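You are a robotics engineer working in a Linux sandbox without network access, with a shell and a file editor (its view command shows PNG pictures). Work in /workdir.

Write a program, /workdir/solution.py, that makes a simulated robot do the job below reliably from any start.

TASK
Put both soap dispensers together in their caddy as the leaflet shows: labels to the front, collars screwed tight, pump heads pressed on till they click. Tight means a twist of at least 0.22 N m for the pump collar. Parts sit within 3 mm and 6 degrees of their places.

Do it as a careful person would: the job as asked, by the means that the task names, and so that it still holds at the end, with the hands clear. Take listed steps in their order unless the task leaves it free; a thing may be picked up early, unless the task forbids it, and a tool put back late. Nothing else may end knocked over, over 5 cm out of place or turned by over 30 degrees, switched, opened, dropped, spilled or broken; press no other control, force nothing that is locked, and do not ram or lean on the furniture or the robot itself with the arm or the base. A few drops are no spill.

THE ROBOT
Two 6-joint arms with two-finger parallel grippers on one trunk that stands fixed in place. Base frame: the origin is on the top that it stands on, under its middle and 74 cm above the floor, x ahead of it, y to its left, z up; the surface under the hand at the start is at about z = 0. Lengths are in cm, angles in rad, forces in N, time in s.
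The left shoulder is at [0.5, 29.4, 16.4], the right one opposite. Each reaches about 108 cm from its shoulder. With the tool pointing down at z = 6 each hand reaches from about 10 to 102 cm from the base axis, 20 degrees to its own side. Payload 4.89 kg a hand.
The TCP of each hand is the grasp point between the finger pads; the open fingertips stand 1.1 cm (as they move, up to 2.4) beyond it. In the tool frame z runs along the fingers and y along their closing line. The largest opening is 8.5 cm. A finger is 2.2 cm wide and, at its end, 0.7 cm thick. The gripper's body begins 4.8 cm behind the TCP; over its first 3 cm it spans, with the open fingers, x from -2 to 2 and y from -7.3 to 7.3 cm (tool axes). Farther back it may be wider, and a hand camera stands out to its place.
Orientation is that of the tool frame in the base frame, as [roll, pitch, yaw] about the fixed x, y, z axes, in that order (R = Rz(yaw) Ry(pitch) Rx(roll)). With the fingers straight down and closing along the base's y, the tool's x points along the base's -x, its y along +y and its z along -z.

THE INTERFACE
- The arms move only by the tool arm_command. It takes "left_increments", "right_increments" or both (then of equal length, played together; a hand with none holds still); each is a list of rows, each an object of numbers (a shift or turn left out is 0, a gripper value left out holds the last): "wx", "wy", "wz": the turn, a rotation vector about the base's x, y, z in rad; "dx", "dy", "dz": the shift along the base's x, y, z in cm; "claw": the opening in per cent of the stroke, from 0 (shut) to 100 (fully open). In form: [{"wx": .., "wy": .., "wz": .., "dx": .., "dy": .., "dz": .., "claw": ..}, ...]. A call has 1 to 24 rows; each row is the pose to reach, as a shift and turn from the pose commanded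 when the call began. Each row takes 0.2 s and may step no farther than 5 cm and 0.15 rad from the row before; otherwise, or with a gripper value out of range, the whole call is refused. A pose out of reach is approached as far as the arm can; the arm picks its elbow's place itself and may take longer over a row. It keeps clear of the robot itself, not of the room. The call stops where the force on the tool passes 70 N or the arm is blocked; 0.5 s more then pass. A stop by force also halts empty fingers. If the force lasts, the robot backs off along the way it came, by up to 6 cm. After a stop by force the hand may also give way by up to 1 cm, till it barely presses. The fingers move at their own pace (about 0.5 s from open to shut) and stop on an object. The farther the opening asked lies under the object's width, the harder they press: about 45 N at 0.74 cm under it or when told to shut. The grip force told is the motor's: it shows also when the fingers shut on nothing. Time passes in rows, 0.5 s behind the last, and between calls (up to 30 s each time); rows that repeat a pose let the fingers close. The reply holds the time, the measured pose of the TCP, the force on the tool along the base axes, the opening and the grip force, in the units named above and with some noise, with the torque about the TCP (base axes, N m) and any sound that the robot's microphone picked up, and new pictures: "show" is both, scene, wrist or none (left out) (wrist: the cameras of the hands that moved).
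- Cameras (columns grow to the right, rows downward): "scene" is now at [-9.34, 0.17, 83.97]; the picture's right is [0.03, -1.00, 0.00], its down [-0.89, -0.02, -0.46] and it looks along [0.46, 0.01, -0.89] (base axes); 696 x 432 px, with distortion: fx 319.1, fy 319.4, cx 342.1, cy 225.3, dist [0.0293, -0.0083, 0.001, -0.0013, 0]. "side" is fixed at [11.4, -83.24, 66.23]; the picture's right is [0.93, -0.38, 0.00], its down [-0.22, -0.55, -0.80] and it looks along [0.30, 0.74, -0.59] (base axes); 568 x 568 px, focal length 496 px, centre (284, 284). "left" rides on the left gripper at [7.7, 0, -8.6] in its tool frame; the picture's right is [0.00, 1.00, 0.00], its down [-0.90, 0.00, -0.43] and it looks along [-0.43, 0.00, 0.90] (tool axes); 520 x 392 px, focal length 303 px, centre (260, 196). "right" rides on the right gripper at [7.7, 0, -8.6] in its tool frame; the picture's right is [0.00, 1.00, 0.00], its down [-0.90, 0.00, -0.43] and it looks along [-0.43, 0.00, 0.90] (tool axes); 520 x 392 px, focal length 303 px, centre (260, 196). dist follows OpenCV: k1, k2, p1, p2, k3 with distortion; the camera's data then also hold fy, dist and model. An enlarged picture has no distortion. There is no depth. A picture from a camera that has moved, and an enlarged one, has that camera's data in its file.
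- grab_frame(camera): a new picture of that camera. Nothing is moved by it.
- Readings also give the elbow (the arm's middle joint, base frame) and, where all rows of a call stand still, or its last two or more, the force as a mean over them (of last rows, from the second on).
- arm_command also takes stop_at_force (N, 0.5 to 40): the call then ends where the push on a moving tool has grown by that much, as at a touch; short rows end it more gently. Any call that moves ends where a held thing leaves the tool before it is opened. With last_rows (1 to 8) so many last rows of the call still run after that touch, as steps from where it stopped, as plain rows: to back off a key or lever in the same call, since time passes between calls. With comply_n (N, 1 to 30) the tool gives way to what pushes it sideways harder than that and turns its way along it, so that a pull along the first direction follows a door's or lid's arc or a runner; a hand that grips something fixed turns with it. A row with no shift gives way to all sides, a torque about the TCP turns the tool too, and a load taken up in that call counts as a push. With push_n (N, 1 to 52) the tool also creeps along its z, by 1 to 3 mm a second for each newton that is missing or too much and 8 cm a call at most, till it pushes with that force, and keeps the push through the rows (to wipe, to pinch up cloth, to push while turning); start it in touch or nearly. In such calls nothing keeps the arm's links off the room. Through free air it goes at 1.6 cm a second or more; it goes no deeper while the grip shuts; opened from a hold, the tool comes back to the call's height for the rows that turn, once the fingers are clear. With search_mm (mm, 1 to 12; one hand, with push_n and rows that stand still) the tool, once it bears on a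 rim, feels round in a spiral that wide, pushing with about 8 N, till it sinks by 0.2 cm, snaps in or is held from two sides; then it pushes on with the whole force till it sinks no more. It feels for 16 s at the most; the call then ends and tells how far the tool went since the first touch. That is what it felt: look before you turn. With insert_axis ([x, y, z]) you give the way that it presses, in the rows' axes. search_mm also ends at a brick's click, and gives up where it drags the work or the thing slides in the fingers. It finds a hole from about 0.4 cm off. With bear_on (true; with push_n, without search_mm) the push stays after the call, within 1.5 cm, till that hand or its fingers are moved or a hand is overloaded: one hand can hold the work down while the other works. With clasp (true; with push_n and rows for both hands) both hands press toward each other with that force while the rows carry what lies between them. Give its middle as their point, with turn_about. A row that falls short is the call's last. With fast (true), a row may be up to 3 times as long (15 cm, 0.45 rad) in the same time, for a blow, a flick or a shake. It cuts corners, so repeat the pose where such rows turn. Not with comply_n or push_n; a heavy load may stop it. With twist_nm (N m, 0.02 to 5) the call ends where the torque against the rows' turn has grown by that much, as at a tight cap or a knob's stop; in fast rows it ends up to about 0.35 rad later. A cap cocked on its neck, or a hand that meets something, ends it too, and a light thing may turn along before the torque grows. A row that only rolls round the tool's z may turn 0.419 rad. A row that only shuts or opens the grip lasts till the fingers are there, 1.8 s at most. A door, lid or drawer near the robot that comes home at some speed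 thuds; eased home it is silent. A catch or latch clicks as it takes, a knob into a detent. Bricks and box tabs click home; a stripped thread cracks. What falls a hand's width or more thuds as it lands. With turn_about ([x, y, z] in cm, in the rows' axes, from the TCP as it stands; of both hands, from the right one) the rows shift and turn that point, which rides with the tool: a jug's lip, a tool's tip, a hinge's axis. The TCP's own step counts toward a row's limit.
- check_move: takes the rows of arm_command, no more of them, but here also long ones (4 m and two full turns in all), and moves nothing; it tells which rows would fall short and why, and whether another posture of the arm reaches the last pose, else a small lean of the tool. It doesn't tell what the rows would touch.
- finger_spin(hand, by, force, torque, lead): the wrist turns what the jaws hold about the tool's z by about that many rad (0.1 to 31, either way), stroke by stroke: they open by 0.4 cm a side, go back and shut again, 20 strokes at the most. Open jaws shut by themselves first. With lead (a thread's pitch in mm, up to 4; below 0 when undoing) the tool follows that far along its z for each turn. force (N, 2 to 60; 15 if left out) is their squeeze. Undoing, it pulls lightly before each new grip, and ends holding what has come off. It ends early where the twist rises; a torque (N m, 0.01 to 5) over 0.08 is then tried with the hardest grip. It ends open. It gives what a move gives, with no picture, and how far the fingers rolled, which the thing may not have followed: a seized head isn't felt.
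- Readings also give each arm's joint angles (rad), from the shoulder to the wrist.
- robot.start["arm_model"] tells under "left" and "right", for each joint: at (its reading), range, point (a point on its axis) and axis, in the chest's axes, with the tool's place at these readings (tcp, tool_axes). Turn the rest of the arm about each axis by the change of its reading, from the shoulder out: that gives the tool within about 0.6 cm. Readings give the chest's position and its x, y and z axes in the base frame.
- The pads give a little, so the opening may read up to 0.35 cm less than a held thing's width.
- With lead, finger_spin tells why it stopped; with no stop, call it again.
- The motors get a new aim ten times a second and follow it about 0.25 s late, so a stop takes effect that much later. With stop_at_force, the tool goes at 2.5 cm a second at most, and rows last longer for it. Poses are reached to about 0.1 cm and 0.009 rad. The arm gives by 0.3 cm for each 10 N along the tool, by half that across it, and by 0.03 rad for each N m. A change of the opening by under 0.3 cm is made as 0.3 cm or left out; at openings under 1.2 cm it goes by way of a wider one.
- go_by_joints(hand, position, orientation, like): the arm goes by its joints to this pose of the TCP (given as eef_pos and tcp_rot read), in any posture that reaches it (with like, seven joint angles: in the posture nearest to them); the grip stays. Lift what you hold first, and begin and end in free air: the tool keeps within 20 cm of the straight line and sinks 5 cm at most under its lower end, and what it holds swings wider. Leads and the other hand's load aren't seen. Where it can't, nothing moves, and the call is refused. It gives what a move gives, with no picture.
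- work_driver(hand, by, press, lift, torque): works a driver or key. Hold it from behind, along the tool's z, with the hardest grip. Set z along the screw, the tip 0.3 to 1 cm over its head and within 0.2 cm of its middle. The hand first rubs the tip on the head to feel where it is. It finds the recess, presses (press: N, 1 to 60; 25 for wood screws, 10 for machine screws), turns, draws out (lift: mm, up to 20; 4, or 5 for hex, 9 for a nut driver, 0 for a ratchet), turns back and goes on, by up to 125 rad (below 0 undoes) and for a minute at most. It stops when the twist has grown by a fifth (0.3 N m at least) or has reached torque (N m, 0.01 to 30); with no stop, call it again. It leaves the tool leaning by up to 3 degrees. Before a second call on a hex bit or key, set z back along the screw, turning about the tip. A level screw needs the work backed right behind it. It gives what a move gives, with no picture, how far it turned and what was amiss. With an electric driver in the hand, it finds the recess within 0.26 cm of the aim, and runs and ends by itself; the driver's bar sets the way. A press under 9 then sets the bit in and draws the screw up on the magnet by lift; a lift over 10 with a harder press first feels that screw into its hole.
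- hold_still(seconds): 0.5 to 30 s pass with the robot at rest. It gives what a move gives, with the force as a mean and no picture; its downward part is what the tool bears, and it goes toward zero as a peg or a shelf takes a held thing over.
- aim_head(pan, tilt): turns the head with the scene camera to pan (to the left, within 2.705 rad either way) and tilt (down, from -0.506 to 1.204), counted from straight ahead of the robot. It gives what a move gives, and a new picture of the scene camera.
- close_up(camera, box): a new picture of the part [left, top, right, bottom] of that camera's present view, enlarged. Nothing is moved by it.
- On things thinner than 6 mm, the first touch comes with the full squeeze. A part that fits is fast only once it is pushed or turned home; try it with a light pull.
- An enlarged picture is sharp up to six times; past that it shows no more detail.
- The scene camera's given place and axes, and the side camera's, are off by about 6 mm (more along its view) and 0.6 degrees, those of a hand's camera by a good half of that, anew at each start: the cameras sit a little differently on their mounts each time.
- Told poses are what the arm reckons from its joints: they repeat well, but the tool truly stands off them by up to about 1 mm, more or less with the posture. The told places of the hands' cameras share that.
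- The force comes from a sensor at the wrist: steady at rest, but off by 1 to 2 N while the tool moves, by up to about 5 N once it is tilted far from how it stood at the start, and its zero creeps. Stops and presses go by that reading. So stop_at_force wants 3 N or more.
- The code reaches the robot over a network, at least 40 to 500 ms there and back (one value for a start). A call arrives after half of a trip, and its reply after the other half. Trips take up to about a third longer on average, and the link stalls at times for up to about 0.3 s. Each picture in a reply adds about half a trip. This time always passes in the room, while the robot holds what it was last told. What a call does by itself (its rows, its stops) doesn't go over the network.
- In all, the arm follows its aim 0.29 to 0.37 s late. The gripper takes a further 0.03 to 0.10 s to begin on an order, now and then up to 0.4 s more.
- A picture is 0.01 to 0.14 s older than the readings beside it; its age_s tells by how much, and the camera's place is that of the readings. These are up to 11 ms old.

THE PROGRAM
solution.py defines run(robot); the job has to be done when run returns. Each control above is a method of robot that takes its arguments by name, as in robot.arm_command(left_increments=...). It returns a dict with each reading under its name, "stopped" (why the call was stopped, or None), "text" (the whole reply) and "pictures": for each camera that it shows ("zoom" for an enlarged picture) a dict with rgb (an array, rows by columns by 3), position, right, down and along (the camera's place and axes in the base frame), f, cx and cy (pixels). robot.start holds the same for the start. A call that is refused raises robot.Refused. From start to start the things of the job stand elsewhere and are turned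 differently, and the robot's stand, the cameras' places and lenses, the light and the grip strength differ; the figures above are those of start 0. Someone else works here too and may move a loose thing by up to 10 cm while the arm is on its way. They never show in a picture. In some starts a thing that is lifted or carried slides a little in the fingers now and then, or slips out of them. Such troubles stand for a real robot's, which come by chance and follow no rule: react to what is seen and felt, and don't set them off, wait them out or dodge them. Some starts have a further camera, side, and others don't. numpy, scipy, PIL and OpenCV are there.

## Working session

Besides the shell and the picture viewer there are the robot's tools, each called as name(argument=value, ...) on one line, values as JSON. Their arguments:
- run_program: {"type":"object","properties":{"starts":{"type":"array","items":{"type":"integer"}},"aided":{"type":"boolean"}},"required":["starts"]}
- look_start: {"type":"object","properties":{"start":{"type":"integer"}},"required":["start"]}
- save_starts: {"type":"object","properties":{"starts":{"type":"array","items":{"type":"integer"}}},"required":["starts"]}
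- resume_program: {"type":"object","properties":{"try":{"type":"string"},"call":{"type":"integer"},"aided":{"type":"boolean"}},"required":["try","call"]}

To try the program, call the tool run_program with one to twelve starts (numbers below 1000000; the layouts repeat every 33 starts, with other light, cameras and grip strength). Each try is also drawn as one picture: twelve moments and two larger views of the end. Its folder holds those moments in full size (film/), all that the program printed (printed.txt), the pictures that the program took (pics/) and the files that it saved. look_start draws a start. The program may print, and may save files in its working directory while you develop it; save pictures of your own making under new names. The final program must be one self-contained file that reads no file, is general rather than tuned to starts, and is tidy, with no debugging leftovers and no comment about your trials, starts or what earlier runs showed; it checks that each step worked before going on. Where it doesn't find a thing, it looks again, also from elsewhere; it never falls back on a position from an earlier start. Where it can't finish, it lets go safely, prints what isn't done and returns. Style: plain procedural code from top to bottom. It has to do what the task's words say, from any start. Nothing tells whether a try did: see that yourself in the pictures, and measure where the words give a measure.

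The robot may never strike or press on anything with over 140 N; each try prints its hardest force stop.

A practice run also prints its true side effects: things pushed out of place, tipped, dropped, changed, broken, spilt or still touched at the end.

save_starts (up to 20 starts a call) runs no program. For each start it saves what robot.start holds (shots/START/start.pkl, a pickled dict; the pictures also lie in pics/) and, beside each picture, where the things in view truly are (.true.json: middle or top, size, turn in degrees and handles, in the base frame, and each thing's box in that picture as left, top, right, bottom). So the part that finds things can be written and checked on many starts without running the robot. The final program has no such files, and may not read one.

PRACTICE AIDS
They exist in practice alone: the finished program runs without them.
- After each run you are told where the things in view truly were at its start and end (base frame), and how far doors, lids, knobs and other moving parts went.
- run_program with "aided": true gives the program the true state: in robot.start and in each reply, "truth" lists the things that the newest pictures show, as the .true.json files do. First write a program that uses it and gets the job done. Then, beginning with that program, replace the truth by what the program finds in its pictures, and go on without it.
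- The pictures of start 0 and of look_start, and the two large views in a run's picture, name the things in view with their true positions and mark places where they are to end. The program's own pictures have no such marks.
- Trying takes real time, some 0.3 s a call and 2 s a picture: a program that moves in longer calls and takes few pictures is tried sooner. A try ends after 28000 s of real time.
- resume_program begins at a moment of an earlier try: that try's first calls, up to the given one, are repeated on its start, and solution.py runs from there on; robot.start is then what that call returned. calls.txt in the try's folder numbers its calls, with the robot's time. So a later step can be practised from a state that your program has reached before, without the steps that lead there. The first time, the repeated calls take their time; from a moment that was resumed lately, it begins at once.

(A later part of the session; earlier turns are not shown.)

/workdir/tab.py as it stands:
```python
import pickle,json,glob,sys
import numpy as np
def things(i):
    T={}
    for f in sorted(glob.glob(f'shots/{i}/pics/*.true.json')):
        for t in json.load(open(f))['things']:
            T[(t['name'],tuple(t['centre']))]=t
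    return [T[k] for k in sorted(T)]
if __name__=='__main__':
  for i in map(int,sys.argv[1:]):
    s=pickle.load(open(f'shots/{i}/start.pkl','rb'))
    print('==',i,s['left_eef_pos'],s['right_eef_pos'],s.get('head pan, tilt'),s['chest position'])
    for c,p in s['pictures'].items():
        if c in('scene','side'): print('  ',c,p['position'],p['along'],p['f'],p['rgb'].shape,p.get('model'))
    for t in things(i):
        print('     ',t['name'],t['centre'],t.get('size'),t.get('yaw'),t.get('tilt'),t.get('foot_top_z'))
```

```bash
cd /workdir; cat > tab2.py <<'E'
import pickle,sys
from tab import things
for i in map(int,sys.argv[1:]):
    s=pickle.load(open(f'shots/{i}/start.pkl','rb'))
    T=things(i)
    print('==',i,'head' if 'head pan, tilt' in s else '', 'L',s['left_eef_pos'],'R',s['right_eef_pos'])
    from collections import defaultdict
    D=defaultdict(list)
    for t in T:
        if t['name'] in('napkin',): continue
        D[t['name']].append(f"{t['centre']} y{t.get('yaw'):.0f}"+(f" TILT{t['tilt']}" if t.get('tilt') else ''))
    print('   '+'; '.join(k.replace('pump ','').replace(' soap bottle','').replace('soap ','').replace('neck ','').replace('stem ','')+' '+' '.join(v) for k,v in D.items()).replace(', ',','))
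E
python3 tab2.py $(seq 8 35)
```

```text
== 8  L [54.45, 13.48, 29.24] R [57.96, -32.13, 29.0]
   dish [20.6,43.0,5.7] y-73; hand [15.2,27.6,2.7] y-91 TILT90; leaflet [57.0,10.0,13.3] y-90; linen basket [37.0,-45.5,3.3] y-90; seal [16.9,13.9,0.4] y-179 [24.8,3.1,0.4] y137; collar [28.0,-23.0,2.0] y-90 [28.0,-7.0,2.0] y-90; head [34.7,-19.5,2.1] y-90 [34.7,-10.5,2.1] y-90; insert [43.5,-19.5,8.1] y-90 [43.5,-10.5,8.1] y-90; caddy [35.6,9.3,1.8] y-72; sleeve [39.5,-9.0,1.6] y179 [50.7,-14.3,0.6] y-161
== 9  L [53.04, 18.21, 27.93] R [59.86, -35.01, 30.64]
   bottle board [35.0,24.0,0.7] y-90; dish [34.8,20.1,6.7] y9; hand [22.7,41.9,2.7] y16 TILT90; leaflet [59.4,0.5,13.3] y-87; seal [20.6,20.2,0.4] y-2 [54.0,26.4,0.4] y83; board [36.0,-25.0,5.7] y-90; collar [28.0,-33.0,2.0] y-90 [29.5,-15.8,2.0] y-14; head [34.7,-29.5,2.1] y-90 [34.7,-20.5,2.1] y-90; insert [43.5,-29.5,8.1] y-90 [43.5,-20.5,8.1] y-90; caddy [33.4,0.4,1.8] y-83; sleeve [21.9,-5.1,0.6] y57 [22.2,-15.8,0.6] y-17
== 10  L [64.13, 8.89, 27.74] R [46.98, -38.3, 29.74]
   dish [32.2,14.3,6.7] y-120; hand [15.4,17.7,5.7] y-144; leaflet [53.7,-7.4,13.3] y-92; seal [26.0,37.9,0.4] y-98 [29.1,22.4,1.4] y-69; board [31.0,-30.0,5.7] y-90; collar [22.3,-20.5,2.0] y-100 [23.0,-38.0,2.0] y-90; head [29.7,-34.5,2.1] y-90 [29.7,-25.5,2.1] y-90; insert [38.5,-34.5,8.1] y-90 [38.5,-25.5,8.1] y-90; caddy [28.5,-4.4,1.8] y-79; sleeve [15.8,-13.2,0.6] y83 [39.5,-15.0,0.6] y7
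== 11  L [46.76, 44.35, 33.8] R [47.48, 0.34, 26.08]
   bottle board [35.0,44.0,0.7] y-90; dish [20.4,45.0,5.7] y-12; hand [32.4,32.2,6.4] y44 TILT18; leaflet [60.7,20.1,13.3] y-100; seal [21.4,32.8,0.4] y-36 [38.0,62.3,0.4] y167; board [35.0,-5.0,5.7] y-89; collar [25.5,0.9,2.0] y-3 [27.2,-13.2,2.0] y-89; head [33.8,-9.5,2.1] y-89 [34.9,-0.7,2.1] y-22; insert [42.4,-0.4,8.1] y-89 [42.6,-9.4,8.1] y-89; caddy [32.4,18.2,1.8] y-88; sleeve [19.1,17.0,0.6] y-111 [24.4,19.1,0.6] y-3
== 12  L [52.12, 20.73, 26.47] R [60.58, -21.47, 33.49]
   bottle board [35.0,34.0,0.7] y-90; dish [19.3,21.8,5.7] y-94; hand [41.1,39.2,6.7] y3; leaflet [59.8,10.1,13.3] y-90; seal [10.8,25.2,0.4] y116 [39.8,26.4,1.4] y-141; board [36.0,-15.0,5.7] y-90; collar [28.0,-23.0,2.0] y-90 [28.0,-7.0,2.0] y-90; head [34.6,-19.5,2.1] y-90 [34.6,-10.5,2.1] y-90; insert [43.5,-19.5,8.1] y-90 [43.5,-10.5,8.1] y-90; caddy [33.9,7.2,1.8] y-92; sleeve [15.9,-6.5,0.6] y48 [26.0,6.8,0.6] y18
== 13  L [52.23, 40.39, 28.56] R [55.32, -9.15, 30.04]
   bottle board [32.6,39.9,0.7] y-88; dish [18.8,37.7,6.1] y141 TILT9; hand [40.0,53.5,5.7] y-80; leaflet [58.6,12.5,13.3] y-91; seal [27.9,38.5,1.4] y24 [38.1,31.6,1.4] y-53; board [36.0,-10.0,5.7] y-90; collar [28.0,-18.0,2.0] y-90 [28.0,-2.0,2.0] y-90; head [34.7,-14.5,2.1] y-90 [34.7,-5.5,2.1] y-90; insert [43.5,-14.5,8.1] y-90 [43.5,-5.5,8.1] y-90; caddy [33.4,14.5,1.8] y-100; sleeve [24.6,24.3,0.6] y-100 [34.4,-23.2,0.6] y-115
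== 14  L [53.73, 16.07, 36.47] R [47.51, -35.54, 27.59]
   dish [18.6,11.2,5.7] y38; hand [27.5,37.3,5.7] y-90; leaflet [57.5,-1.3,13.3] y-90; seal [35.2,18.6,1.4] y-40 [36.2,29.9,1.4] y-154; board [34.6,-25.0,5.7] y-89; collar [26.5,-17.1,2.0] y-89 [26.6,-33.1,2.0] y-89; head [33.1,-19.6,2.1] y39 [33.3,-29.6,2.1] y-89; insert [42.0,-20.5,8.1] y-89 [42.1,-29.5,8.1] y-89; caddy [35.3,-0.7,1.8] y-88; sleeve [40.5,-34.1,1.6] y20 [44.0,6.7,0.6] y98
== 15 head L [52.28, 20.41, 28.91] R [58.47, -31.18, 26.15]
   bottle board [35.5,27.4,0.7] y-88; dish [38.6,29.2,6.7] y30; hand [22.3,24.6,5.7] y97; leaflet [58.5,5.5,13.3] y-93; seal [26.2,9.9,0.4] y68 [49.5,30.3,0.4] y81; board [35.7,-19.8,5.7] y-89; collar [27.6,-12.0,2.0] y-89 [27.8,-28.0,2.0] y-89; head [34.3,-15.4,2.1] y-89 [34.4,-24.4,2.1] y-89; insert [43.1,-15.2,8.1] y-89 [43.2,-24.2,8.1] y-89; caddy [36.9,4.2,1.8] y-106; sleeve [26.0,5.9,0.6] y-7 [39.5,-9.7,1.6] y-136
== 16  L [52.31, 20.28, 36.76] R [53.78, -15.88, 35.79]
   bottle board [33.6,34.7,0.7] y-92; dish [48.8,39.7,5.7] y110; hand [28.0,52.7,2.7] y-178 TILT90; leaflet [60.9,8.6,13.3] y-83; seal [11.3,23.2,0.4] y-174 [40.8,24.5,1.4] y11; board [36.0,-15.0,5.7] y-90; collar [26.7,-8.2,2.0] y-126 [28.0,-23.0,2.0] y-90; head [34.7,-19.5,2.1] y-90 [36.2,-10.5,2.1] y93; insert [43.5,-19.5,8.1] y-90 [43.5,-10.5,8.1] y-90; caddy [35.7,9.1,1.8] y-96; sleeve [26.5,20.5,0.6] y33 [55.2,-22.6,0.6] y11
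== 17  L [53.0, 18.37, 35.73] R [67.12, -36.52, 29.79]
   dish [44.5,38.8,6.7] y-5; hand [18.6,27.1,5.7] y-95; leaflet [60.3,7.7,13.3] y-84; linen basket [37.0,-45.5,3.3] y-90; seal [21.9,13.6,0.4] y114 [25.3,26.3,1.4] y-168; collar [26.2,-8.7,2.0] y167 [26.5,-22.0,2.0] y35; head [34.7,-19.5,2.1] y-90 [34.7,-10.5,2.1] y-90; insert [43.5,-19.5,8.1] y-90 [43.5,-10.5,8.1] y-90; caddy [34.1,7.7,1.8] y-78; sleeve [42.7,-5.5,1.6] y55 [58.2,-18.5,0.6] y92
== 18  L [46.62, 8.9, 34.95] R [58.3, -36.64, 35.58]
   bottle board [35.0,24.0,0.7] y-90; dish [25.9,20.2,6.7] y-23; hand [37.2,16.1,6.7] y-163; leaflet [58.9,-0.4,13.3] y-87; seal [19.1,14.1,0.4] y163 [60.3,26.1,0.4] y98; board [36.0,-25.0,5.7] y-90; collar [28.0,-33.0,2.0] y-90 [28.0,-17.0,2.0] y-90; head [34.7,-29.5,2.1] y-90 [34.7,-20.5,2.1] y-90; insert [43.5,-29.5,8.1] y-90 [43.5,-20.5,8.1] y-90; caddy [33.7,-0.4,1.8] y-74; sleeve [21.4,6.9,0.6] y100 [35.0,-35.0,1.6] y-154
== 19  L [55.73, 6.54, 33.18] R [63.56, -43.23, 32.4]
   dish [18.5,4.8,5.7] y-38; hand [32.5,14.3,6.7] y-145; leaflet [59.2,-0.2,13.3] y-93; linen basket [37.0,-55.5,3.3] y-90; seal [25.5,22.8,1.4] y-106 [45.1,7.6,0.4] y-9; collar [27.1,-32.9,2.0] y-91 [27.4,-16.9,2.0] y-91; head [33.8,-29.5,2.1] y-91 [34.0,-20.5,2.1] y-91; insert [42.6,-29.7,8.1] y-91 [42.8,-20.7,8.1] y-91; caddy [34.7,-2.4,1.8] y-93; sleeve [19.4,-13.0,0.6] y-103 [21.5,-6.6,0.6] y-121
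== 20  L [42.92, 36.01, 30.37] R [60.07, -16.55, 28.09]
   bottle board [35.0,38.8,0.7] y-88; dish [38.3,47.4,6.7] y39; hand [19.4,29.2,5.7] y171; leaflet [58.5,14.4,13.3] y-93; seal [38.4,36.5,1.4] y154 [43.9,34.7,1.4] y78; board [34.8,-10.0,5.7] y-92; collar [24.5,-19.3,2.0] y-125 [27.0,-1.7,2.0] y-92; head [33.3,-14.4,2.1] y-92 [33.6,-5.4,2.1] y-92; insert [42.1,-14.7,8.1] y-92 [42.4,-5.7,8.1] y-92; caddy [36.3,15.5,1.8] y-104; sleeve [27.0,-6.5,1.6] y150 [39.0,-0.4,1.6] y-19
== 21  L [47.66, 29.68, 33.45] R [52.64, -19.31, 36.84]
   bottle board [35.0,34.0,0.7] y-90; dish [20.0,34.2,5.7] y-122; hand [21.9,24.8,5.7] y-164; leaflet [59.4,10.0,13.3] y-95; seal [25.9,9.3,0.4] y115 [29.9,36.9,1.4] y-15; board [36.0,-15.0,5.7] y-90; collar [26.6,-9.3,2.0] y163 [28.0,-23.0,2.0] y-90; head [34.6,-19.5,2.1] y-90 [36.2,-10.5,2.1] y-40; insert [43.5,-19.5,8.1] y-90 [43.5,-10.5,8.1] y-90; caddy [36.2,10.7,1.8] y-84; sleeve [15.9,6.3,0.6] y-49 [33.5,-29.8,0.6] y-25
== 22  L [52.68, 19.34, 36.42] R [52.59, -19.54, 34.44]
   bottle board [35.0,34.0,0.7] y-90; dish [45.3,47.9,6.0] y-72 TILT12; hand [20.9,24.8,5.7] y97; leaflet [60.2,9.6,13.3] y-89; seal [28.0,43.0,1.4] y-136 [44.3,16.8,0.4] y143; board [36.0,-15.0,5.7] y-90; collar [28.0,-23.0,2.0] y-90 [28.0,-7.0,2.0] y-90; head [34.6,-19.5,2.1] y-90 [36.8,-9.4,2.1] y-37; insert [43.5,-19.5,8.1] y-90 [43.5,-10.5,8.1] y-90; caddy [33.1,9.0,1.8] y-85; sleeve [22.9,-1.1,0.6] y31 [32.2,-29.3,0.6] y-39
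== 23 head L [53.2, 17.91, 27.57] R [58.54, -24.83, 32.2]
   bottle board [34.1,33.8,0.7] y-91; dish [38.8,26.5,6.7] y38; hand [21.3,42.1,5.7] y-3; leaflet [58.7,8.3,13.3] y-89; seal [43.6,13.4,0.4] y-150 [47.1,40.2,0.4] y140; board [35.5,-14.1,5.7] y-92; collar [27.2,-21.8,2.0] y-92 [27.8,-5.8,2.0] y-92; head [34.0,-18.6,2.1] y-92 [36.4,-10.1,2.1] y125; insert [42.8,-18.9,8.1] y-92 [43.2,-9.9,8.1] y-92; caddy [34.5,10.0,1.8] y-89; sleeve [12.9,-0.8,0.6] y178 [25.8,18.5,0.6] y-27
== 24  L [55.29, 9.53, 27.26] R [49.77, -33.62, 35.22]
   bottle board [32.9,25.2,0.7] y-80; dish [21.7,40.8,2.7] y15 TILT90; hand [21.0,16.0,5.7] y2; leaflet [60.8,0.2,13.3] y-88; seal [30.6,31.1,1.4] y-84 [41.0,23.5,1.4] y55; board [33.8,-24.1,5.7] y-86; collar [25.3,-16.6,2.0] y-86 [26.3,-32.6,2.0] y-86; head [32.2,-19.7,2.1] y-86 [32.8,-28.7,2.1] y-86; insert [41.0,-19.1,8.1] y-86 [41.6,-28.1,8.1] y-86; caddy [34.0,-1.7,1.8] y-91; sleeve [41.6,-6.3,0.6] y-66 [48.3,-28.2,0.6] y-43
== 25 head L [55.62, 7.33, 29.57] R [64.43, -38.78, 33.86]
   bottle board [34.6,29.3,0.7] y-86; dish [18.8,28.6,5.7] y92; hand [36.3,36.4,6.7] y123; leaflet [57.0,5.0,13.3] y-90; seal [27.0,12.0,0.4] y-148 [31.4,20.8,1.4] y-83; collar [26.2,-12.2,2.0] y-67 [28.0,-28.0,2.0] y-90; head [34.6,-24.5,2.1] y-90 [34.6,-15.5,2.1] y-90; insert [43.5,-24.5,8.1] y-90 [43.5,-15.5,8.1] y-90; caddy [36.6,2.0,1.8] y-93; sleeve [39.0,-30.6,1.6] y15 [53.1,-25.3,0.6] y10
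== 26  L [50.15, 25.13, 35.2] R [57.84, -30.71, 28.41]
   dish [45.2,52.3,2.7] y169 TILT90; hand [22.0,28.4,6.2] y-25 TILT21; leaflet [57.0,10.0,13.3] y-90; linen basket [37.0,-45.5,3.3] y-90; seal [15.9,14.3,0.4] y118 [36.3,56.0,0.4] y81; collar [28.0,-23.0,2.0] y-90 [28.0,-7.0,2.0] y-90; head [34.2,-10.1,2.1] y-18 [34.7,-19.5,2.1] y-90; insert [43.5,-19.5,8.1] y-90 [43.5,-10.5,8.1] y-90; caddy [31.8,9.2,1.8] y-79; sleeve [19.8,3.5,0.6] y-172 [43.8,-1.1,0.6] y102
== 27  L [45.54, 32.72, 34.8] R [47.29, -4.26, 30.24]
   bottle board [35.0,44.0,0.7] y-90; dish [18.7,31.2,5.7] y-129; hand [29.8,34.4,6.7] y28; leaflet [58.7,19.3,13.3] y-86; seal [21.6,16.6,0.4] y-146 [26.5,46.9,1.4] y-162; board [36.0,-5.0,5.7] y-90; collar [28.0,-13.0,2.0] y-90 [28.0,3.0,2.0] y-90; head [34.6,-9.5,2.1] y-90 [37.4,-1.1,2.1] y162; insert [43.5,-9.5,8.1] y-90 [43.5,-0.5,8.1] y-90; caddy [31.8,17.6,1.8] y-99; sleeve [41.0,5.1,1.6] y-64 [51.1,-6.9,0.6] y-73
== 28 head L [55.69, 6.79, 34.59] R [50.76, -51.24, 29.6]
   dish [49.9,25.5,2.7] y-101 TILT90; hand [15.3,1.2,5.7] y-160; leaflet [52.0,-5.0,13.3] y-90; linen basket [32.0,-60.5,3.3] y-90; seal [13.2,8.3,0.4] y162 [23.2,29.5,1.0] y-180 TILT55; collar [19.0,-37.5,2.0] y16 [22.1,-20.8,2.0] y-94; head [27.9,-33.7,2.1] y-94 [28.5,-24.7,2.1] y-94; insert [36.8,-34.2,8.1] y-94 [37.3,-25.3,8.1] y-94; caddy [28.3,-4.4,1.8] y-107; sleeve [11.1,-16.7,0.6] y154 [39.6,-14.3,0.6] y-103
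== 29  L [55.96, 3.44, 27.48] R [58.69, -50.33, 32.27]
   dish [19.5,11.9,5.7] y-56; hand [40.6,30.9,6.7] y-93; leaflet [59.0,-2.3,13.3] y-90; linen basket [37.0,-55.5,3.3] y-90; seal [18.4,22.7,0.4] y-46 [33.9,41.3,0.4] y38; collar [28.0,-33.0,2.0] y-90 [28.0,-17.0,2.0] y-90; head [34.7,-29.5,2.1] y-90 [34.7,-20.5,2.1] y-90; insert [43.5,-29.5,8.1] y-90 [43.5,-20.5,8.1] y-90; caddy [36.2,-2.1,1.8] y-78; sleeve [15.4,-3.1,0.6] y-60 [46.6,-40.4,0.6] y3
== 30  L [59.82, 21.83, 28.94] R [51.98, -21.09, 26.59]
   bottle board [35.5,28.8,0.7] y-90; dish [44.6,40.7,6.3] y136 TILT17; hand [19.2,29.1,5.7] y1; leaflet [58.7,5.1,13.3] y-88; seal [22.9,11.9,0.4] y150 [40.8,23.1,1.4] y88; board [36.0,-20.0,5.7] y-90; collar [26.9,-29.6,2.0] y-64 [28.0,-12.0,2.0] y-90; head [34.6,-24.5,2.1] y-90 [34.6,-15.5,2.1] y-90; insert [43.5,-24.5,8.1] y-90 [43.5,-15.5,8.1] y-90; caddy [36.0,5.3,1.8] y-65; sleeve [37.5,-7.8,0.6] y35 [39.7,-28.7,1.6] y56
== 31  L [59.06, 22.82, 29.86] R [57.11, -30.45, 33.88]
   bottle board [35.0,29.0,0.7] y-90; dish [20.5,22.9,5.7] y-163; hand [41.2,35.5,6.7] y-74; leaflet [58.4,5.1,13.3] y-89; seal [40.4,20.3,1.4] y22 [42.5,12.1,0.4] y-40; board [34.7,-19.9,5.7] y-97; collar [25.8,-27.0,2.0] y-97 [27.6,-11.1,2.0] y-97; head [32.8,-24.2,2.1] y-97 [33.9,-15.3,2.1] y-97; insert [41.6,-25.2,8.1] y-97 [42.6,-16.3,8.1] y-97; caddy [33.4,5.6,1.8] y-92; sleeve [24.7,-3.2,0.6] y46 [45.8,-1.1,0.6] y96
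== 32  L [56.05, 40.97, 36.34] R [55.22, -9.67, 29.57]
   bottle board [33.9,41.1,0.7] y-82; dish [19.1,57.1,2.7] y-65 TILT90; hand [23.1,25.1,5.7] y81; leaflet [60.8,14.1,13.3] y-101; seal [31.7,45.5,1.4] y8 [43.1,51.4,1.0] y100 TILT49; board [36.0,-10.0,5.7] y-90; collar [26.5,-19.7,2.0] y1 [28.0,-2.0,2.0] y-90; head [34.7,-14.5,2.1] y-90 [34.7,-5.5,2.1] y-90; insert [43.5,-14.5,8.1] y-90 [43.5,-5.5,8.1] y-90; caddy [34.4,15.8,1.8] y-90; sleeve [25.4,13.6,0.6] y-139 [32.2,-0.6,1.6] y133
== 33  L [55.39, 8.78, 35.76] R [55.37, -38.71, 28.65]
   dish [43.7,41.1,6.1] y-130 TILT12; hand [26.4,8.6,5.3] y103 TILT56; leaflet [58.3,0.0,13.3] y-93; seal [26.9,24.2,1.4] y69 [30.4,34.0,1.4] y-135; board [36.0,-25.0,5.7] y-90; collar [28.0,-33.0,2.0] y-90 [28.0,-17.0,2.0] y-90; head [34.7,-29.5,2.1] y-90 [34.7,-20.5,2.1] y-90; insert [43.5,-29.5,8.1] y-90 [43.5,-20.5,8.1] y-90; caddy [31.6,-1.8,1.8] y-76; sleeve [17.2,4.9,0.6] y-58 [20.8,-25.7,0.6] y8
== 34  L [52.79, 18.76, 31.82] R [59.96, -20.85, 26.36]
   bottle board [32.4,32.3,0.7] y-91; dish [34.3,25.9,6.7] y-7; hand [19.6,5.2,5.7] y-55; leaflet [59.8,8.0,13.3] y-93; seal [43.2,38.1,0.9] y110 TILT44 [44.6,14.6,0.4] y87; board [36.0,-15.0,5.7] y-90; collar [26.8,-22.2,2.0] y-109 [28.0,-7.0,2.0] y-90; head [34.6,-19.5,2.1] y-90 [34.6,-10.5,2.1] y-90; insert [43.5,-19.5,8.1] y-90 [43.5,-10.5,8.1] y-90; caddy [34.0,10.0,1.8] y-90; sleeve [20.1,-2.7,0.6] y57 [33.0,-2.4,0.6] y-60
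== 35  L [52.98, 18.57, 31.02] R [62.68, -35.94, 26.39]
   dish [21.3,19.1,5.7] y124; hand [40.4,51.0,6.1] y62 TILT13; leaflet [60.8,7.7,13.3] y-81; linen basket [37.0,-45.5,3.3] y-90; seal [20.1,31.5,0.4] y143 [44.1,6.8,0.4] y46; collar [28.0,-7.0,2.0] y-90 [29.3,-24.4,2.0] y6; head [34.7,-19.5,2.1] y-90 [34.7,-10.5,2.1] y-90; insert [43.5,-19.5,8.1] y-90 [43.5,-10.5,8.1] y-90; caddy [34.0,10.0,1.8] y-90; sleeve [20.8,3.8,0.6] y33 [24.6,5.2,0.6] y-50
```

```bash
cd /workdir; mkdir -p v; cat > sheet.py <<'E'
import pickle,sys,cv2,numpy as np
def sheet(ims,cols,w,h,labels=None):
    out=[]
    for k,im in enumerate(ims):
        s=min(w/im.shape[1],h/im.shape[0])
        r=cv2.resize(im,None,fx=s,fy=s,interpolation=cv2.INTER_AREA if s<1 else cv2.INTER_CUBIC)
        c=np.zeros((h,w,3),np.uint8); c[:min(h,r.shape[0]),:min(w,r.shape[1])]=r[:h,:w]
        if labels: cv2.putText(c,str(labels[k]),(3,16),0,0.55,(255,255,0),2)
        out.append(c)
    while len(out)%cols: out.append(np.zeros((h,w,3),np.uint8))
    return np.vstack([np.hstack(out[i:i+cols]) for i in range(0,len(out),cols)])
if __name__=='__main__':
    cam=sys.argv[1]; ids=list(map(int,sys.argv[2:]))
    ims=[pickle.load(open(f'shots/{i}/start.pkl','rb'))['pictures'][cam]['rgb'] for i in ids]
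    cv2.imwrite('v/sheet.png',sheet(ims,3,640,400,ids)[:,:,::-1])
E
python3 sheet.py scene 0 2 3 4 5 6 7 8 9 10 11 12
```

```text
(no output)
```

View /workdir/v/sheet.png

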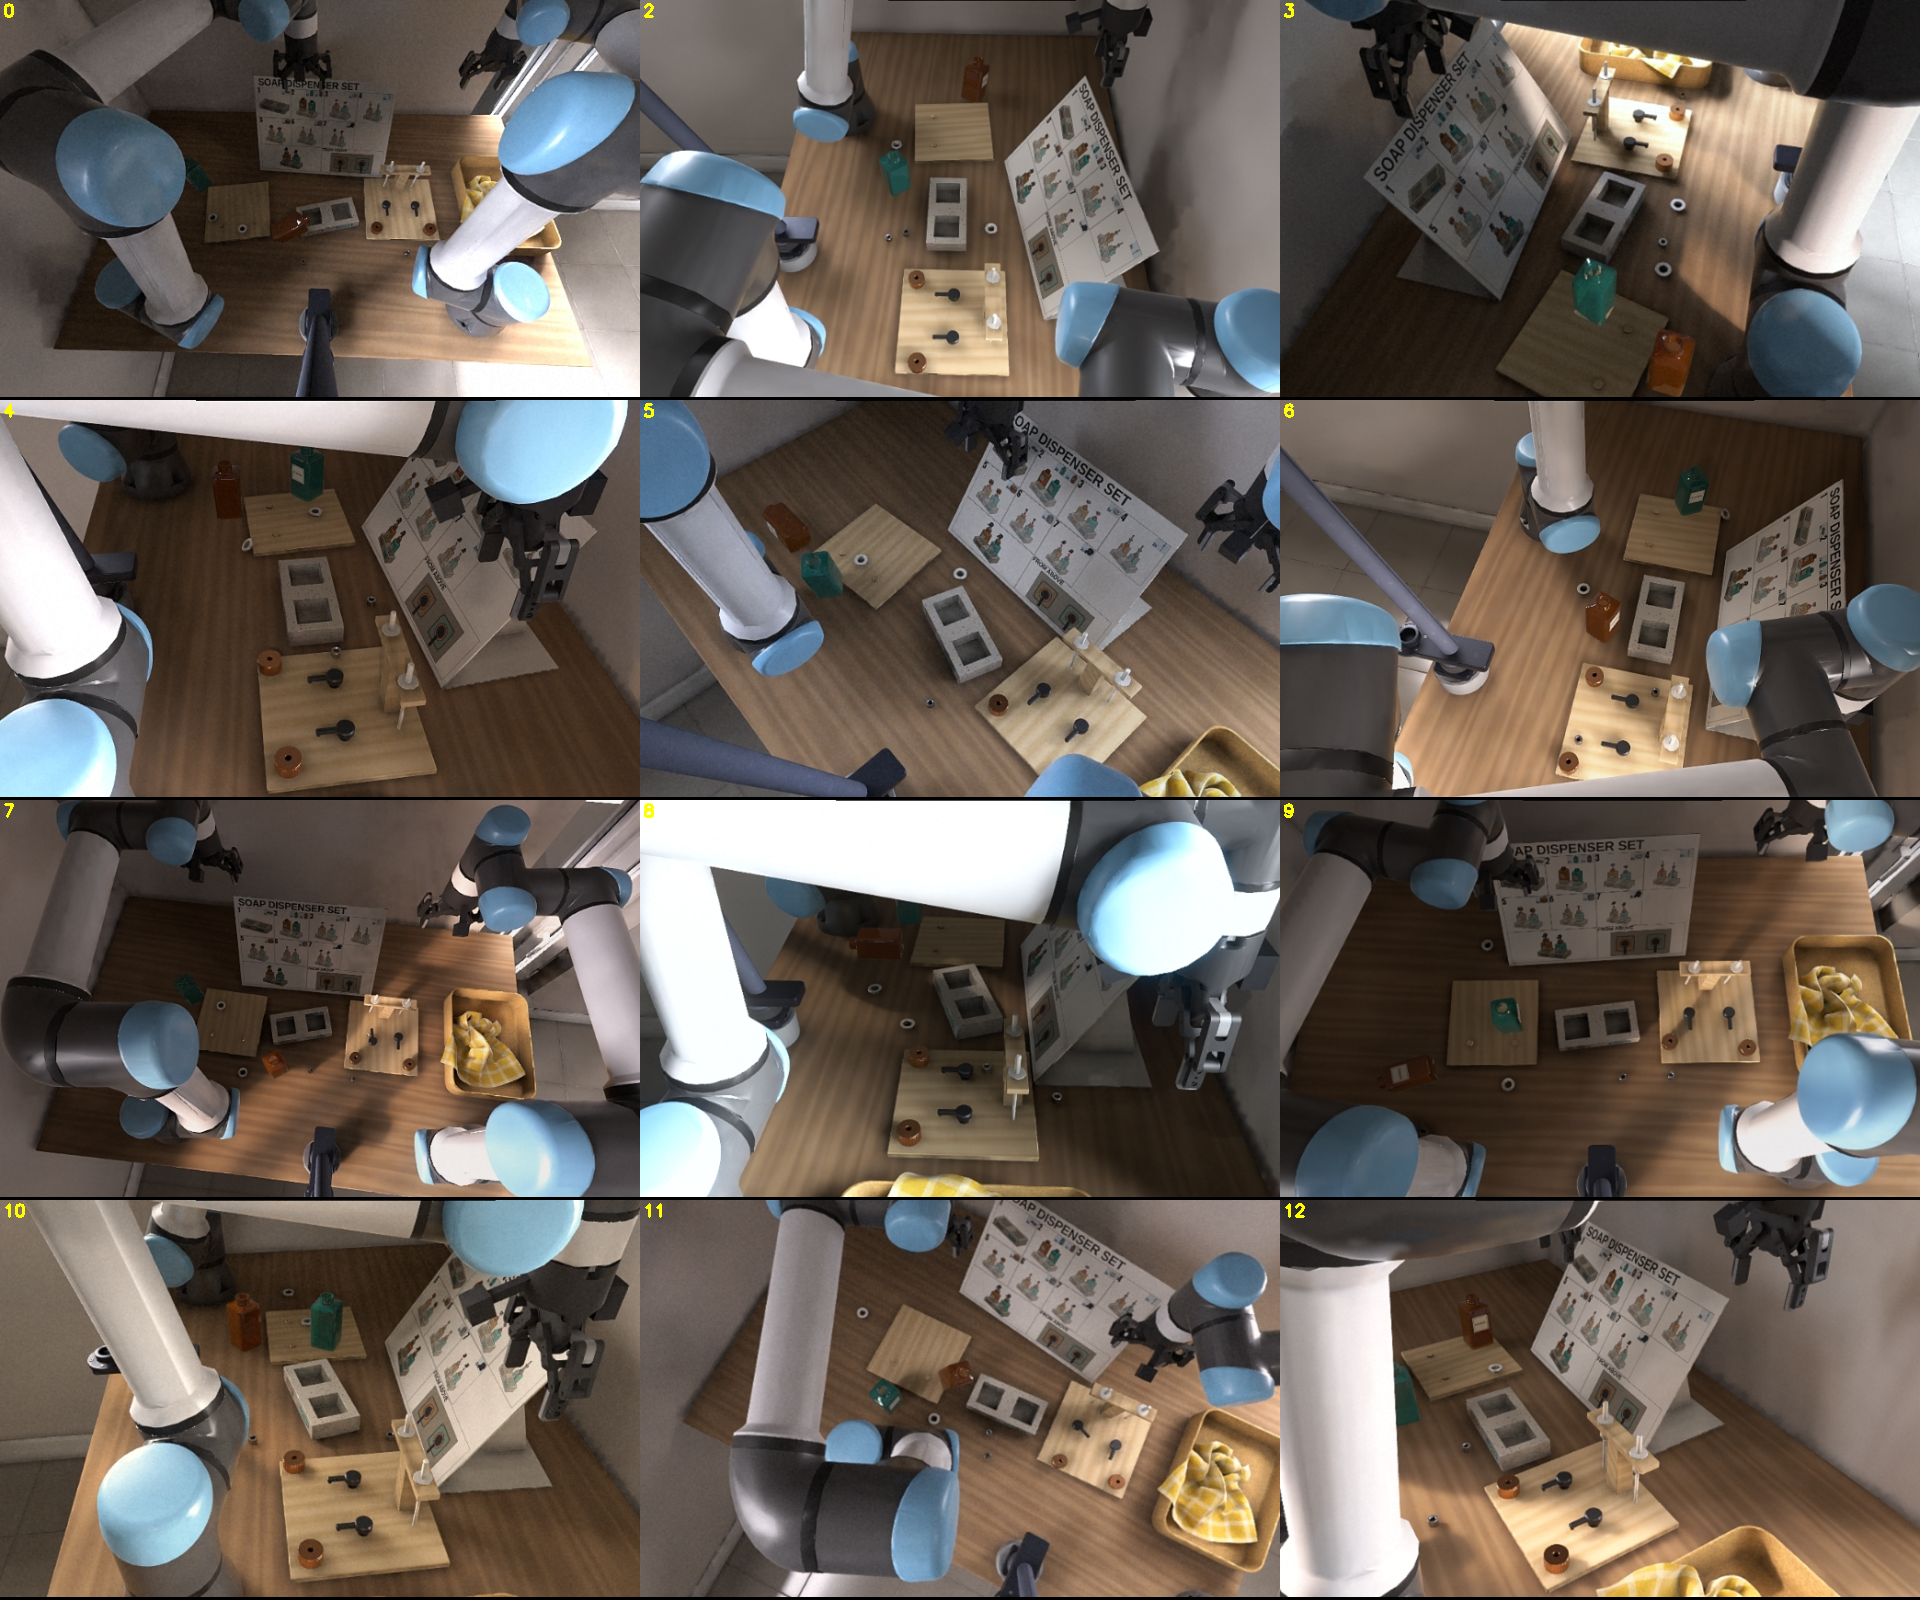

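```bash
cd /workdir; cat > base.py <<'E'
import numpy as np, cv2, pickle, os, sys, time
from scipy.spatial.transform import Rotation as Rot

DOWN = np.array([[-1., 0, 0], [0, 1, 0], [0, 0, -1]])
CAM_AT = np.array([7.7, 0, -8.6])
CAM_AX = np.array([[0, 1., 0], [-0.9026, 0, -0.4305], [-0.4305, 0, 0.9026]]).T
class S: pass
def Rz(a): return Rot.from_euler('z', a).as_matrix()
def Ry(a): return Rot.from_euler('y', a).as_matrix()
def Rx(a): return Rot.from_euler('x', a).as_matrix()
def unit(v): v=np.array(v,float); return v/np.linalg.norm(v)
def init(robot):
    S.robot=robot; S.r=robot.start; S.n=0
def pose(h):
    return np.array(S.r[h+'_eef_pos']), Rot.from_euler('xyz', S.r[h+'_tcp_rot']).as_matrix()
def cmd(h, rows, **k):
    S.r=S.robot.arm_command(**{h+'_increments':rows}, **k); return S.r
def row(d, w=(0,0,0), claw=None):
    r=dict(dx=float(d[0]),dy=float(d[1]),dz=float(d[2]),wx=float(w[0]),wy=float(w[1]),wz=float(w[2]))
    if claw is not None: r['claw']=float(claw)
    return r
def move(h, p, R=None, claw=None, step=4.0, turn=0.14, **k):
    for it in range(6):
        p0,R0=pose(h)
        if R is None: R=R0
        d=np.array(p,float)-p0; w=Rot.from_matrix(R@R0.T).as_rotvec()
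        n=max(1,int(np.ceil(max(np.linalg.norm(d)/step,np.linalg.norm(w)/turn))))
        m=min(n,24)
        cmd(h,[row(d*(i+1)/n,w*(i+1)/n,claw) for i in range(m)],**k)
        if S.r['stopped']: print('stopped',S.r['stopped']); return S.r
        if m==n: break
    return S.r
def cam_pose(eye, at, down):
    a=unit(np.array(at,float)-eye); dn=np.array(down,float); dn=unit(dn-a*(dn@a)); r=np.cross(dn,a)
    R=np.array([r,dn,a]).T@CAM_AX.T
    return np.array(eye,float)-R@CAM_AT, R
def keep(p,name):
    pickle.dump(p,open(name+'.pkl','wb'))
def shot(h,name=None):
    r=S.robot.grab_frame(camera=h); p=r['pictures'][h]
    if name: keep(p,name)
    return p
def zoom(h,box,name=None):
    r=S.robot.close_up(camera=h,box=[int(b) for b in box]); p=r['pictures']['zoom']
    if name: keep(p,name)
    return p
def proj(p,X):
    d=np.array(X,float)-p['position']; z=d@p['along']
    return np.stack([p['cx']+p['f']*(d@p['right'])/z, p['cy']+p['f']*(d@p['down'])/z],-1)
def brief(h):
    r=S.r; print(h,'t',r['clock'],r[h+'_eef_pos'],r[h+'_tcp_rot'],'F',r[h+'_contact_force'],'T',r[h+'_torque'],'gap',r[h+'_finger_gap'],r[h+'_grip_force'],r['stopped'])
E
cat > e1.py <<'E'
def run(robot):
    init(robot)
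    print(os.getcwd(), os.listdir('.'), os.path.exists('/workdir/base.py'), sys.version, cv2.__version__, np.__version__)
    print([m for m in dir(robot) if not m.startswith('_')])
    print(robot.start.keys())
    print(robot.start.get('truth'))
    p,R=pose('left'); move('left',p+[0,0,8]); print(S.r['text'])
    p,R=cam_pose(np.array([28,8,40.]),[57,8,13],[1,0,0]); print(p)
    move('left',p,R); brief('left')
    c=shot('left','leaf')
    for i,x in enumerate((60,180,300)):
        for j,y in enumerate((60,180)):
            z=zoom('left',[x,y,x+160,y+120],f'leaf{i}{j}')
    print({k:(v if k!='rgb' else v.shape) for k,v in z.items()})
    p,R=cam_pose(np.array([30,10,45.]),[32,10,0],[1,0,0]); print(p)
    move('left',p,R); brief('left')
    c=shot('left','top')
E
cat base.py e1.py > solution.py
```

```text
(no output)
```

run_program(starts=[1], aided=true)

```text
start 1: the program ran to its end; ended at 8 s after 11 calls; force stops 0; side effects: none; picture: runs/004_start1/film.png
truly, at the start (base frame, cm): soap caddy middle [34.0, 10.0, 1.8], turned -90.0 degrees; hand soap bottle middle [19.6, 5.2, 5.7], turned -55.0 degrees; neck seal middle [43.2, 38.1, 0.9], turned 110.0 degrees; pump insert middle [43.5, -10.5, 8.1], turned -90.0 degrees; stem sleeve middle [20.1, -2.7, 0.6], turned 57.0 degrees; dish soap bottle middle [34.3, 25.9, 6.7], turned -7.0 degrees; neck seal middle [44.6, 14.6, 0.4], turned 87.0 degrees; pump insert middle [43.5, -19.5, 8.1], turned -90.0 degrees; stem sleeve middle [33.0, -2.4, 0.6], turned -60.0 degrees; pump collar middle [28.0, -7.0, 2.0], turned -90.0 degrees; pump head middle [34.6, -10.5, 2.1], turned -90.0 degrees; pump collar middle [26.8, -22.2, 2.0], turned -109.0 degrees; pump head middle [34.6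, -19.5, 2.1], turned -90.0 degrees; leaflet middle [59.8, 8.0, 13.3], turned -93.0 degrees; bottle board middle [32.4, 32.3, 0.7], turned -91.0 degrees; pump board middle [36.0, -15.0, 5.7], turned -90.0 degrees
truly, at the end (base frame, cm): soap caddy middle [34.0, 10.0, 1.8], turned -90.0 degrees; hand soap bottle middle [19.6, 5.2, 5.7], turned -55.0 degrees; neck seal middle [43.2, 38.1, 0.9], turned 110.0 degrees; pump insert middle [43.5, -10.5, 8.1], turned -90.0 degrees; stem sleeve middle [20.1, -2.7, 0.6], turned 57.0 degrees; dish soap bottle middle [34.3, 25.9, 6.7], turned -7.0 degrees; neck seal middle [44.6, 14.6, 0.4], turned 87.0 degrees; pump insert middle [43.5, -19.5, 8.1], turned -90.0 degrees; stem sleeve middle [33.0, -2.4, 0.6], turned -60.0 degrees; pump collar middle [28.0, -7.0, 2.0], turned -90.0 degrees; pump head middle [34.6, -10.5, 2.1], turned -90.0 degrees; pump collar middle [26.8, -22.2, 2.0], turned -109.0 degrees; pump head middle [34.6, -19.5, 2.1], turned -90.0 degrees; leaflet middle [59.8, 8.0, 13.3], turned -93.0 degrees; pump board middle [36.0, -15.0, 5.7], turned -90.0 degrees; bottle board middle [32.4, 32.3, 0.7], turned -91.0 degrees
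0, 0.8]}, {'name': 'pump insert', 'centre': [43.5, -19.5, 8.1], 'size': [2.6, 2.6, 13.4], 'yaw': -90.0, 'tilt': 0, 'foot_top_z': [1.4, 14.8]}, {'name': 'stem sleeve', 'centre': [33.0, -2.4, 0.6], 'size': [1.4, 1.4, 1.2], 'yaw': -60.0, 'tilt': 0, 'foot_top_z': [0.0, 1.2]}, {'name': 'pump collar', 'centre': [28.0, -7.0, 2.0], 'size': [3.5, 3.5, 2.0], 'yaw': -90.0, 'tilt': 0, 'foot_top_z': [1.0, 3.0]}, {'name': 'pump head', 'centre': [34.6, -10.5, 2.1], 'size': [2.6, 5.3, 2.2], 'yaw': -90.0, 'tilt': 0, 'foot_top_z': [1.0, 3.2]}, {'name': 'pump collar', 'centre': [26.8, -22.2, 2.0], 'size': [3.5, 3.5, 2.0], 'yaw': -109.0, 'tilt': 0, 'foot_top_z': [1.0, 3.0]}, {'name': 'pump head', 'centre': [34.6, -19.5, 2.1], 'size': [2.6, 5.3, 2.2], 'yaw': -90.0, 'tilt': 0, 'foot_top_z': [1.0, 3.2]}, {'name': 'leaflet', 'centre': [59.8, 8.0, 13.3], 'size': [42.0, 19.3, 26.5], 'yaw': -93.0, 'tilt': 0, 'foot_top_z': [0.0, 26.5]}, {'name': 'bottle board', 'centre': [32.4, 32.3, 0.7], 'size': [20.0, 20.0, 1.4], 'yaw': -91.0, 'tilt': 0, 'foot_top_z': [0.0, 1.4]}, {'name': 'pump board', 'centre': [36.0, -15.0, 5.7], 'size': [22.0, 22.0, 11.4], 'yaw': -90.0, 'tilt': 0, 'foot_top_z': [0.0, 11.4]}]
clock: 1.3
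left_eef_pos: [56.49, 19.88, 36.54]
left_tcp_rot: [-3.14, 0.001, 3.141]
left_contact_force: [-0.2, 0.1, 0.9]
left_torque: [-0.02, -0.01, 0.0]
left_finger_gap: 8.52
left_grip_force: 0.1
left_joint angles: [0.168, 0.099, 0.0, 1.419, 1.52, 1.571, 0.168]
left_elbow: [10.1, 40.6, 58.69]
right_eef_pos: [62.07, -24.95, 31.63]
right_tcp_rot: [3.142, 0.0, -3.141]
right_contact_force: [0.2, 0.0, 0.1]
right_torque: [-0.01, 0.02, 0.0]
right_finger_gap: 8.52
right_grip_force: 0.0
right_joint angles: [0.065, 0.188, 0.0, 1.442, 1.63, 1.571, 0.063]
right_elbow: [13.91, -40.79, 58.19]
left joints allow a turn about the tool's z of: [3.142, -2.793]
chest position: [-0.01, -0.0, 16.39]
chest axes: [[1.0, 0.0, 0.0], [0.0, 1.0, 0.0], [0.0, 0.0, 1.0]]
[38.32039983  8.         34.82877057]
left t 3.3 [38.32, 8.04, 34.86] [-3.14, 0.375, -3.137] F [0.5, 1.4, -1.2] T [-0.17, 0.01, -0.09] gap 8.52 0.0 None
{'position': array([28.08,  8.07, 40.02]), 'right': array([-0.005 ,  1.    , -0.0017]), 'down': array([0.6835, 0.0046, 0.7299]), 'along': array([ 0.7299,  0.0025, -0.6835]), 'f': 983.4, 'cx': -130.0, 'cy': 53.0, 'age_s': 0.025, 'rgb': (392, 520, 3)}
[33.73635204 10.         34.07791503]
left t 7.2 [33.75, 10.01, 34.11] [-3.136, -0.393, 3.135] F [-0.3, -1.1, 2.6] T [0.15, -0.17, -0.05] gap 8.52 0.2 None
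```

```bash
cd /workdir; ls -R runs/004_start1; head -c 1500 runs/004_start1/printed.txt; cat runs/004_start1/calls.txt; ls
```

```text
runs/004_start1:
calls.txt
film
film.png
leaf.pkl
leaf00.pkl
leaf01.pkl
leaf10.pkl
leaf11.pkl
leaf20.pkl
leaf21.pkl
pics
printed.txt
solution.py
top.pkl

runs/004_start1/film:
00_0s.png
01_0s.png
02_0s.png
03_5s.png
04_5s.png
05_5s.png
06_5s.png
07_5s.png
08_5s.png
09_8s.png
10_8s.png
11_8s.png

runs/004_start1/pics:
000_left.json
000_left.png
000_right.json
000_right.png
000_scene.json
000_scene.png
000_side.json
000_side.png
003_left.json
003_left.png
004_zoom.json
004_zoom.png
005_zoom.json
005_zoom.png
006_zoom.json
006_zoom.png
007_zoom.json
007_zoom.png
008_zoom.json
008_zoom.png
009_zoom.json
009_zoom.png
012_left.json
012_left.png
/workdir/runs/004_start1 ['.link', 'solution.py', 'printed.txt', 'pics'] True 3.13.15 (main, Aug  5 2026, 12:25:43) [GCC 15.3.0] 4.12.0 2.3.5
['Refused', 'start']
dict_keys(['stopped', 'text', 'clock', 'left_eef_pos', 'left_tcp_rot', 'left_contact_force', 'left_torque', 'left_finger_gap', 'left_grip_force', 'left_joint angles', 'left_elbow', 'right_eef_pos', 'right_tcp_rot', 'right_contact_force', 'right_torque', 'right_finger_gap', 'right_grip_force', 'right_joint angles', 'right_elbow', 'chest position', 'chest axes', 'truth', 'pictures', 'arm_model'])
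[{'name': 'soap caddy', 'centre': [34.0, 10.0, 1.8], 'size': [18.0, 8.8, 3.6], 'yaw': -90.0, 'tilt': 0, 'foot_top_z': [0.0, 3.6]}, {'name': 'hand soap bottle', 'centre': [19.6, 5.2, 5.7], 'size': [5.4, 5.4, 11.3], 'yaw': -55.0, 'tilt': 0, 'foot_top_z': [0.0, 11.3]}, {'name': 'neck seal', 'centre': [43.2, 38.1, 0.9], 'size': [2.7, 2.7, 0.8], 'yaw': 110.0, 'tilt': 44, 'foot_top_z': [-0.6, 2.5]}, {'name': 'pump insert', 'centre': [43.5, -10.5, 8.1], 'size': [2.6, 2.6, 13.4], 'yaw': -90.0, 'tilt': 0, 'foot_top_z': [1.4, 14.8]}, {'name': 'stem sleeve', 'centre': [20.1, -2.7, 0.6], 'size': [1.4, 1.4, 1.2], 'yaw': 57.0, 'tilt': 0, 'foot_top_z': [0.0, 1.2]}, {'name': 'dish soap bottle', 'centre': [34.3, 25.9, 6.7], 'size': [5.4, 5.4, 11.3], 'yaw': -7.0, 'tilt': 0, 'foot_top_z': [1.0, 12.3]}, {'name': 'neck seal', 'centre': [44.6, 14.6, 0.4], 'size': [2.7, 2.7, 0.8], 'yaw': 87.0, 'tilt': 0, 'foot_top_z': [0.0, 0.8]}, {'name': 'pump in1 1.3 s arm_command
2 3.3 s arm_command
3 3.5 s grab_frame
4 3.7 s close_up
5 4.0 s close_up
6 4.3 s close_up
7 4.6 s close_up
8 4.8 s close_up
9 5.1 s close_up
10 7.2 s arm_command
11 7.4 s grab_frame
base.py
e1.py
pics
runs
sheet.py
shots
solution.py
start0
tab.py
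tab2.py
v
```

```bash
cd /workdir; cat > sh.py <<'E'
import sys,cv2,pickle,os
from sheet import sheet
# usage: sh.py out cols w h files...
out,cols,w,h=sys.argv[1],int(sys.argv[2]),int(sys.argv[3]),int(sys.argv[4])
ims=[pickle.load(open(f,'rb'))['rgb'] if f.endswith('pkl') else cv2.imread(f)[:,:,::-1] for f in sys.argv[5:]]
cv2.imwrite(out,sheet(ims,cols,w,h,[os.path.basename(f)[:-4] for f in sys.argv[5:]])[:,:,::-1])
E
R=runs/004_start1; python3 sh.py v/a.png 3 520 392 $R/leaf00.pkl $R/leaf10.pkl $R/leaf20.pkl $R/leaf01.pkl $R/leaf11.pkl $R/leaf21.pkl $R/leaf.pkl $R/top.pkl; python3 -c "
import cv2
im=cv2.imread('v/a.png'); cv2.imwrite('v/a.png',im[::-1,::-1])"
```

```text
(no output)
```

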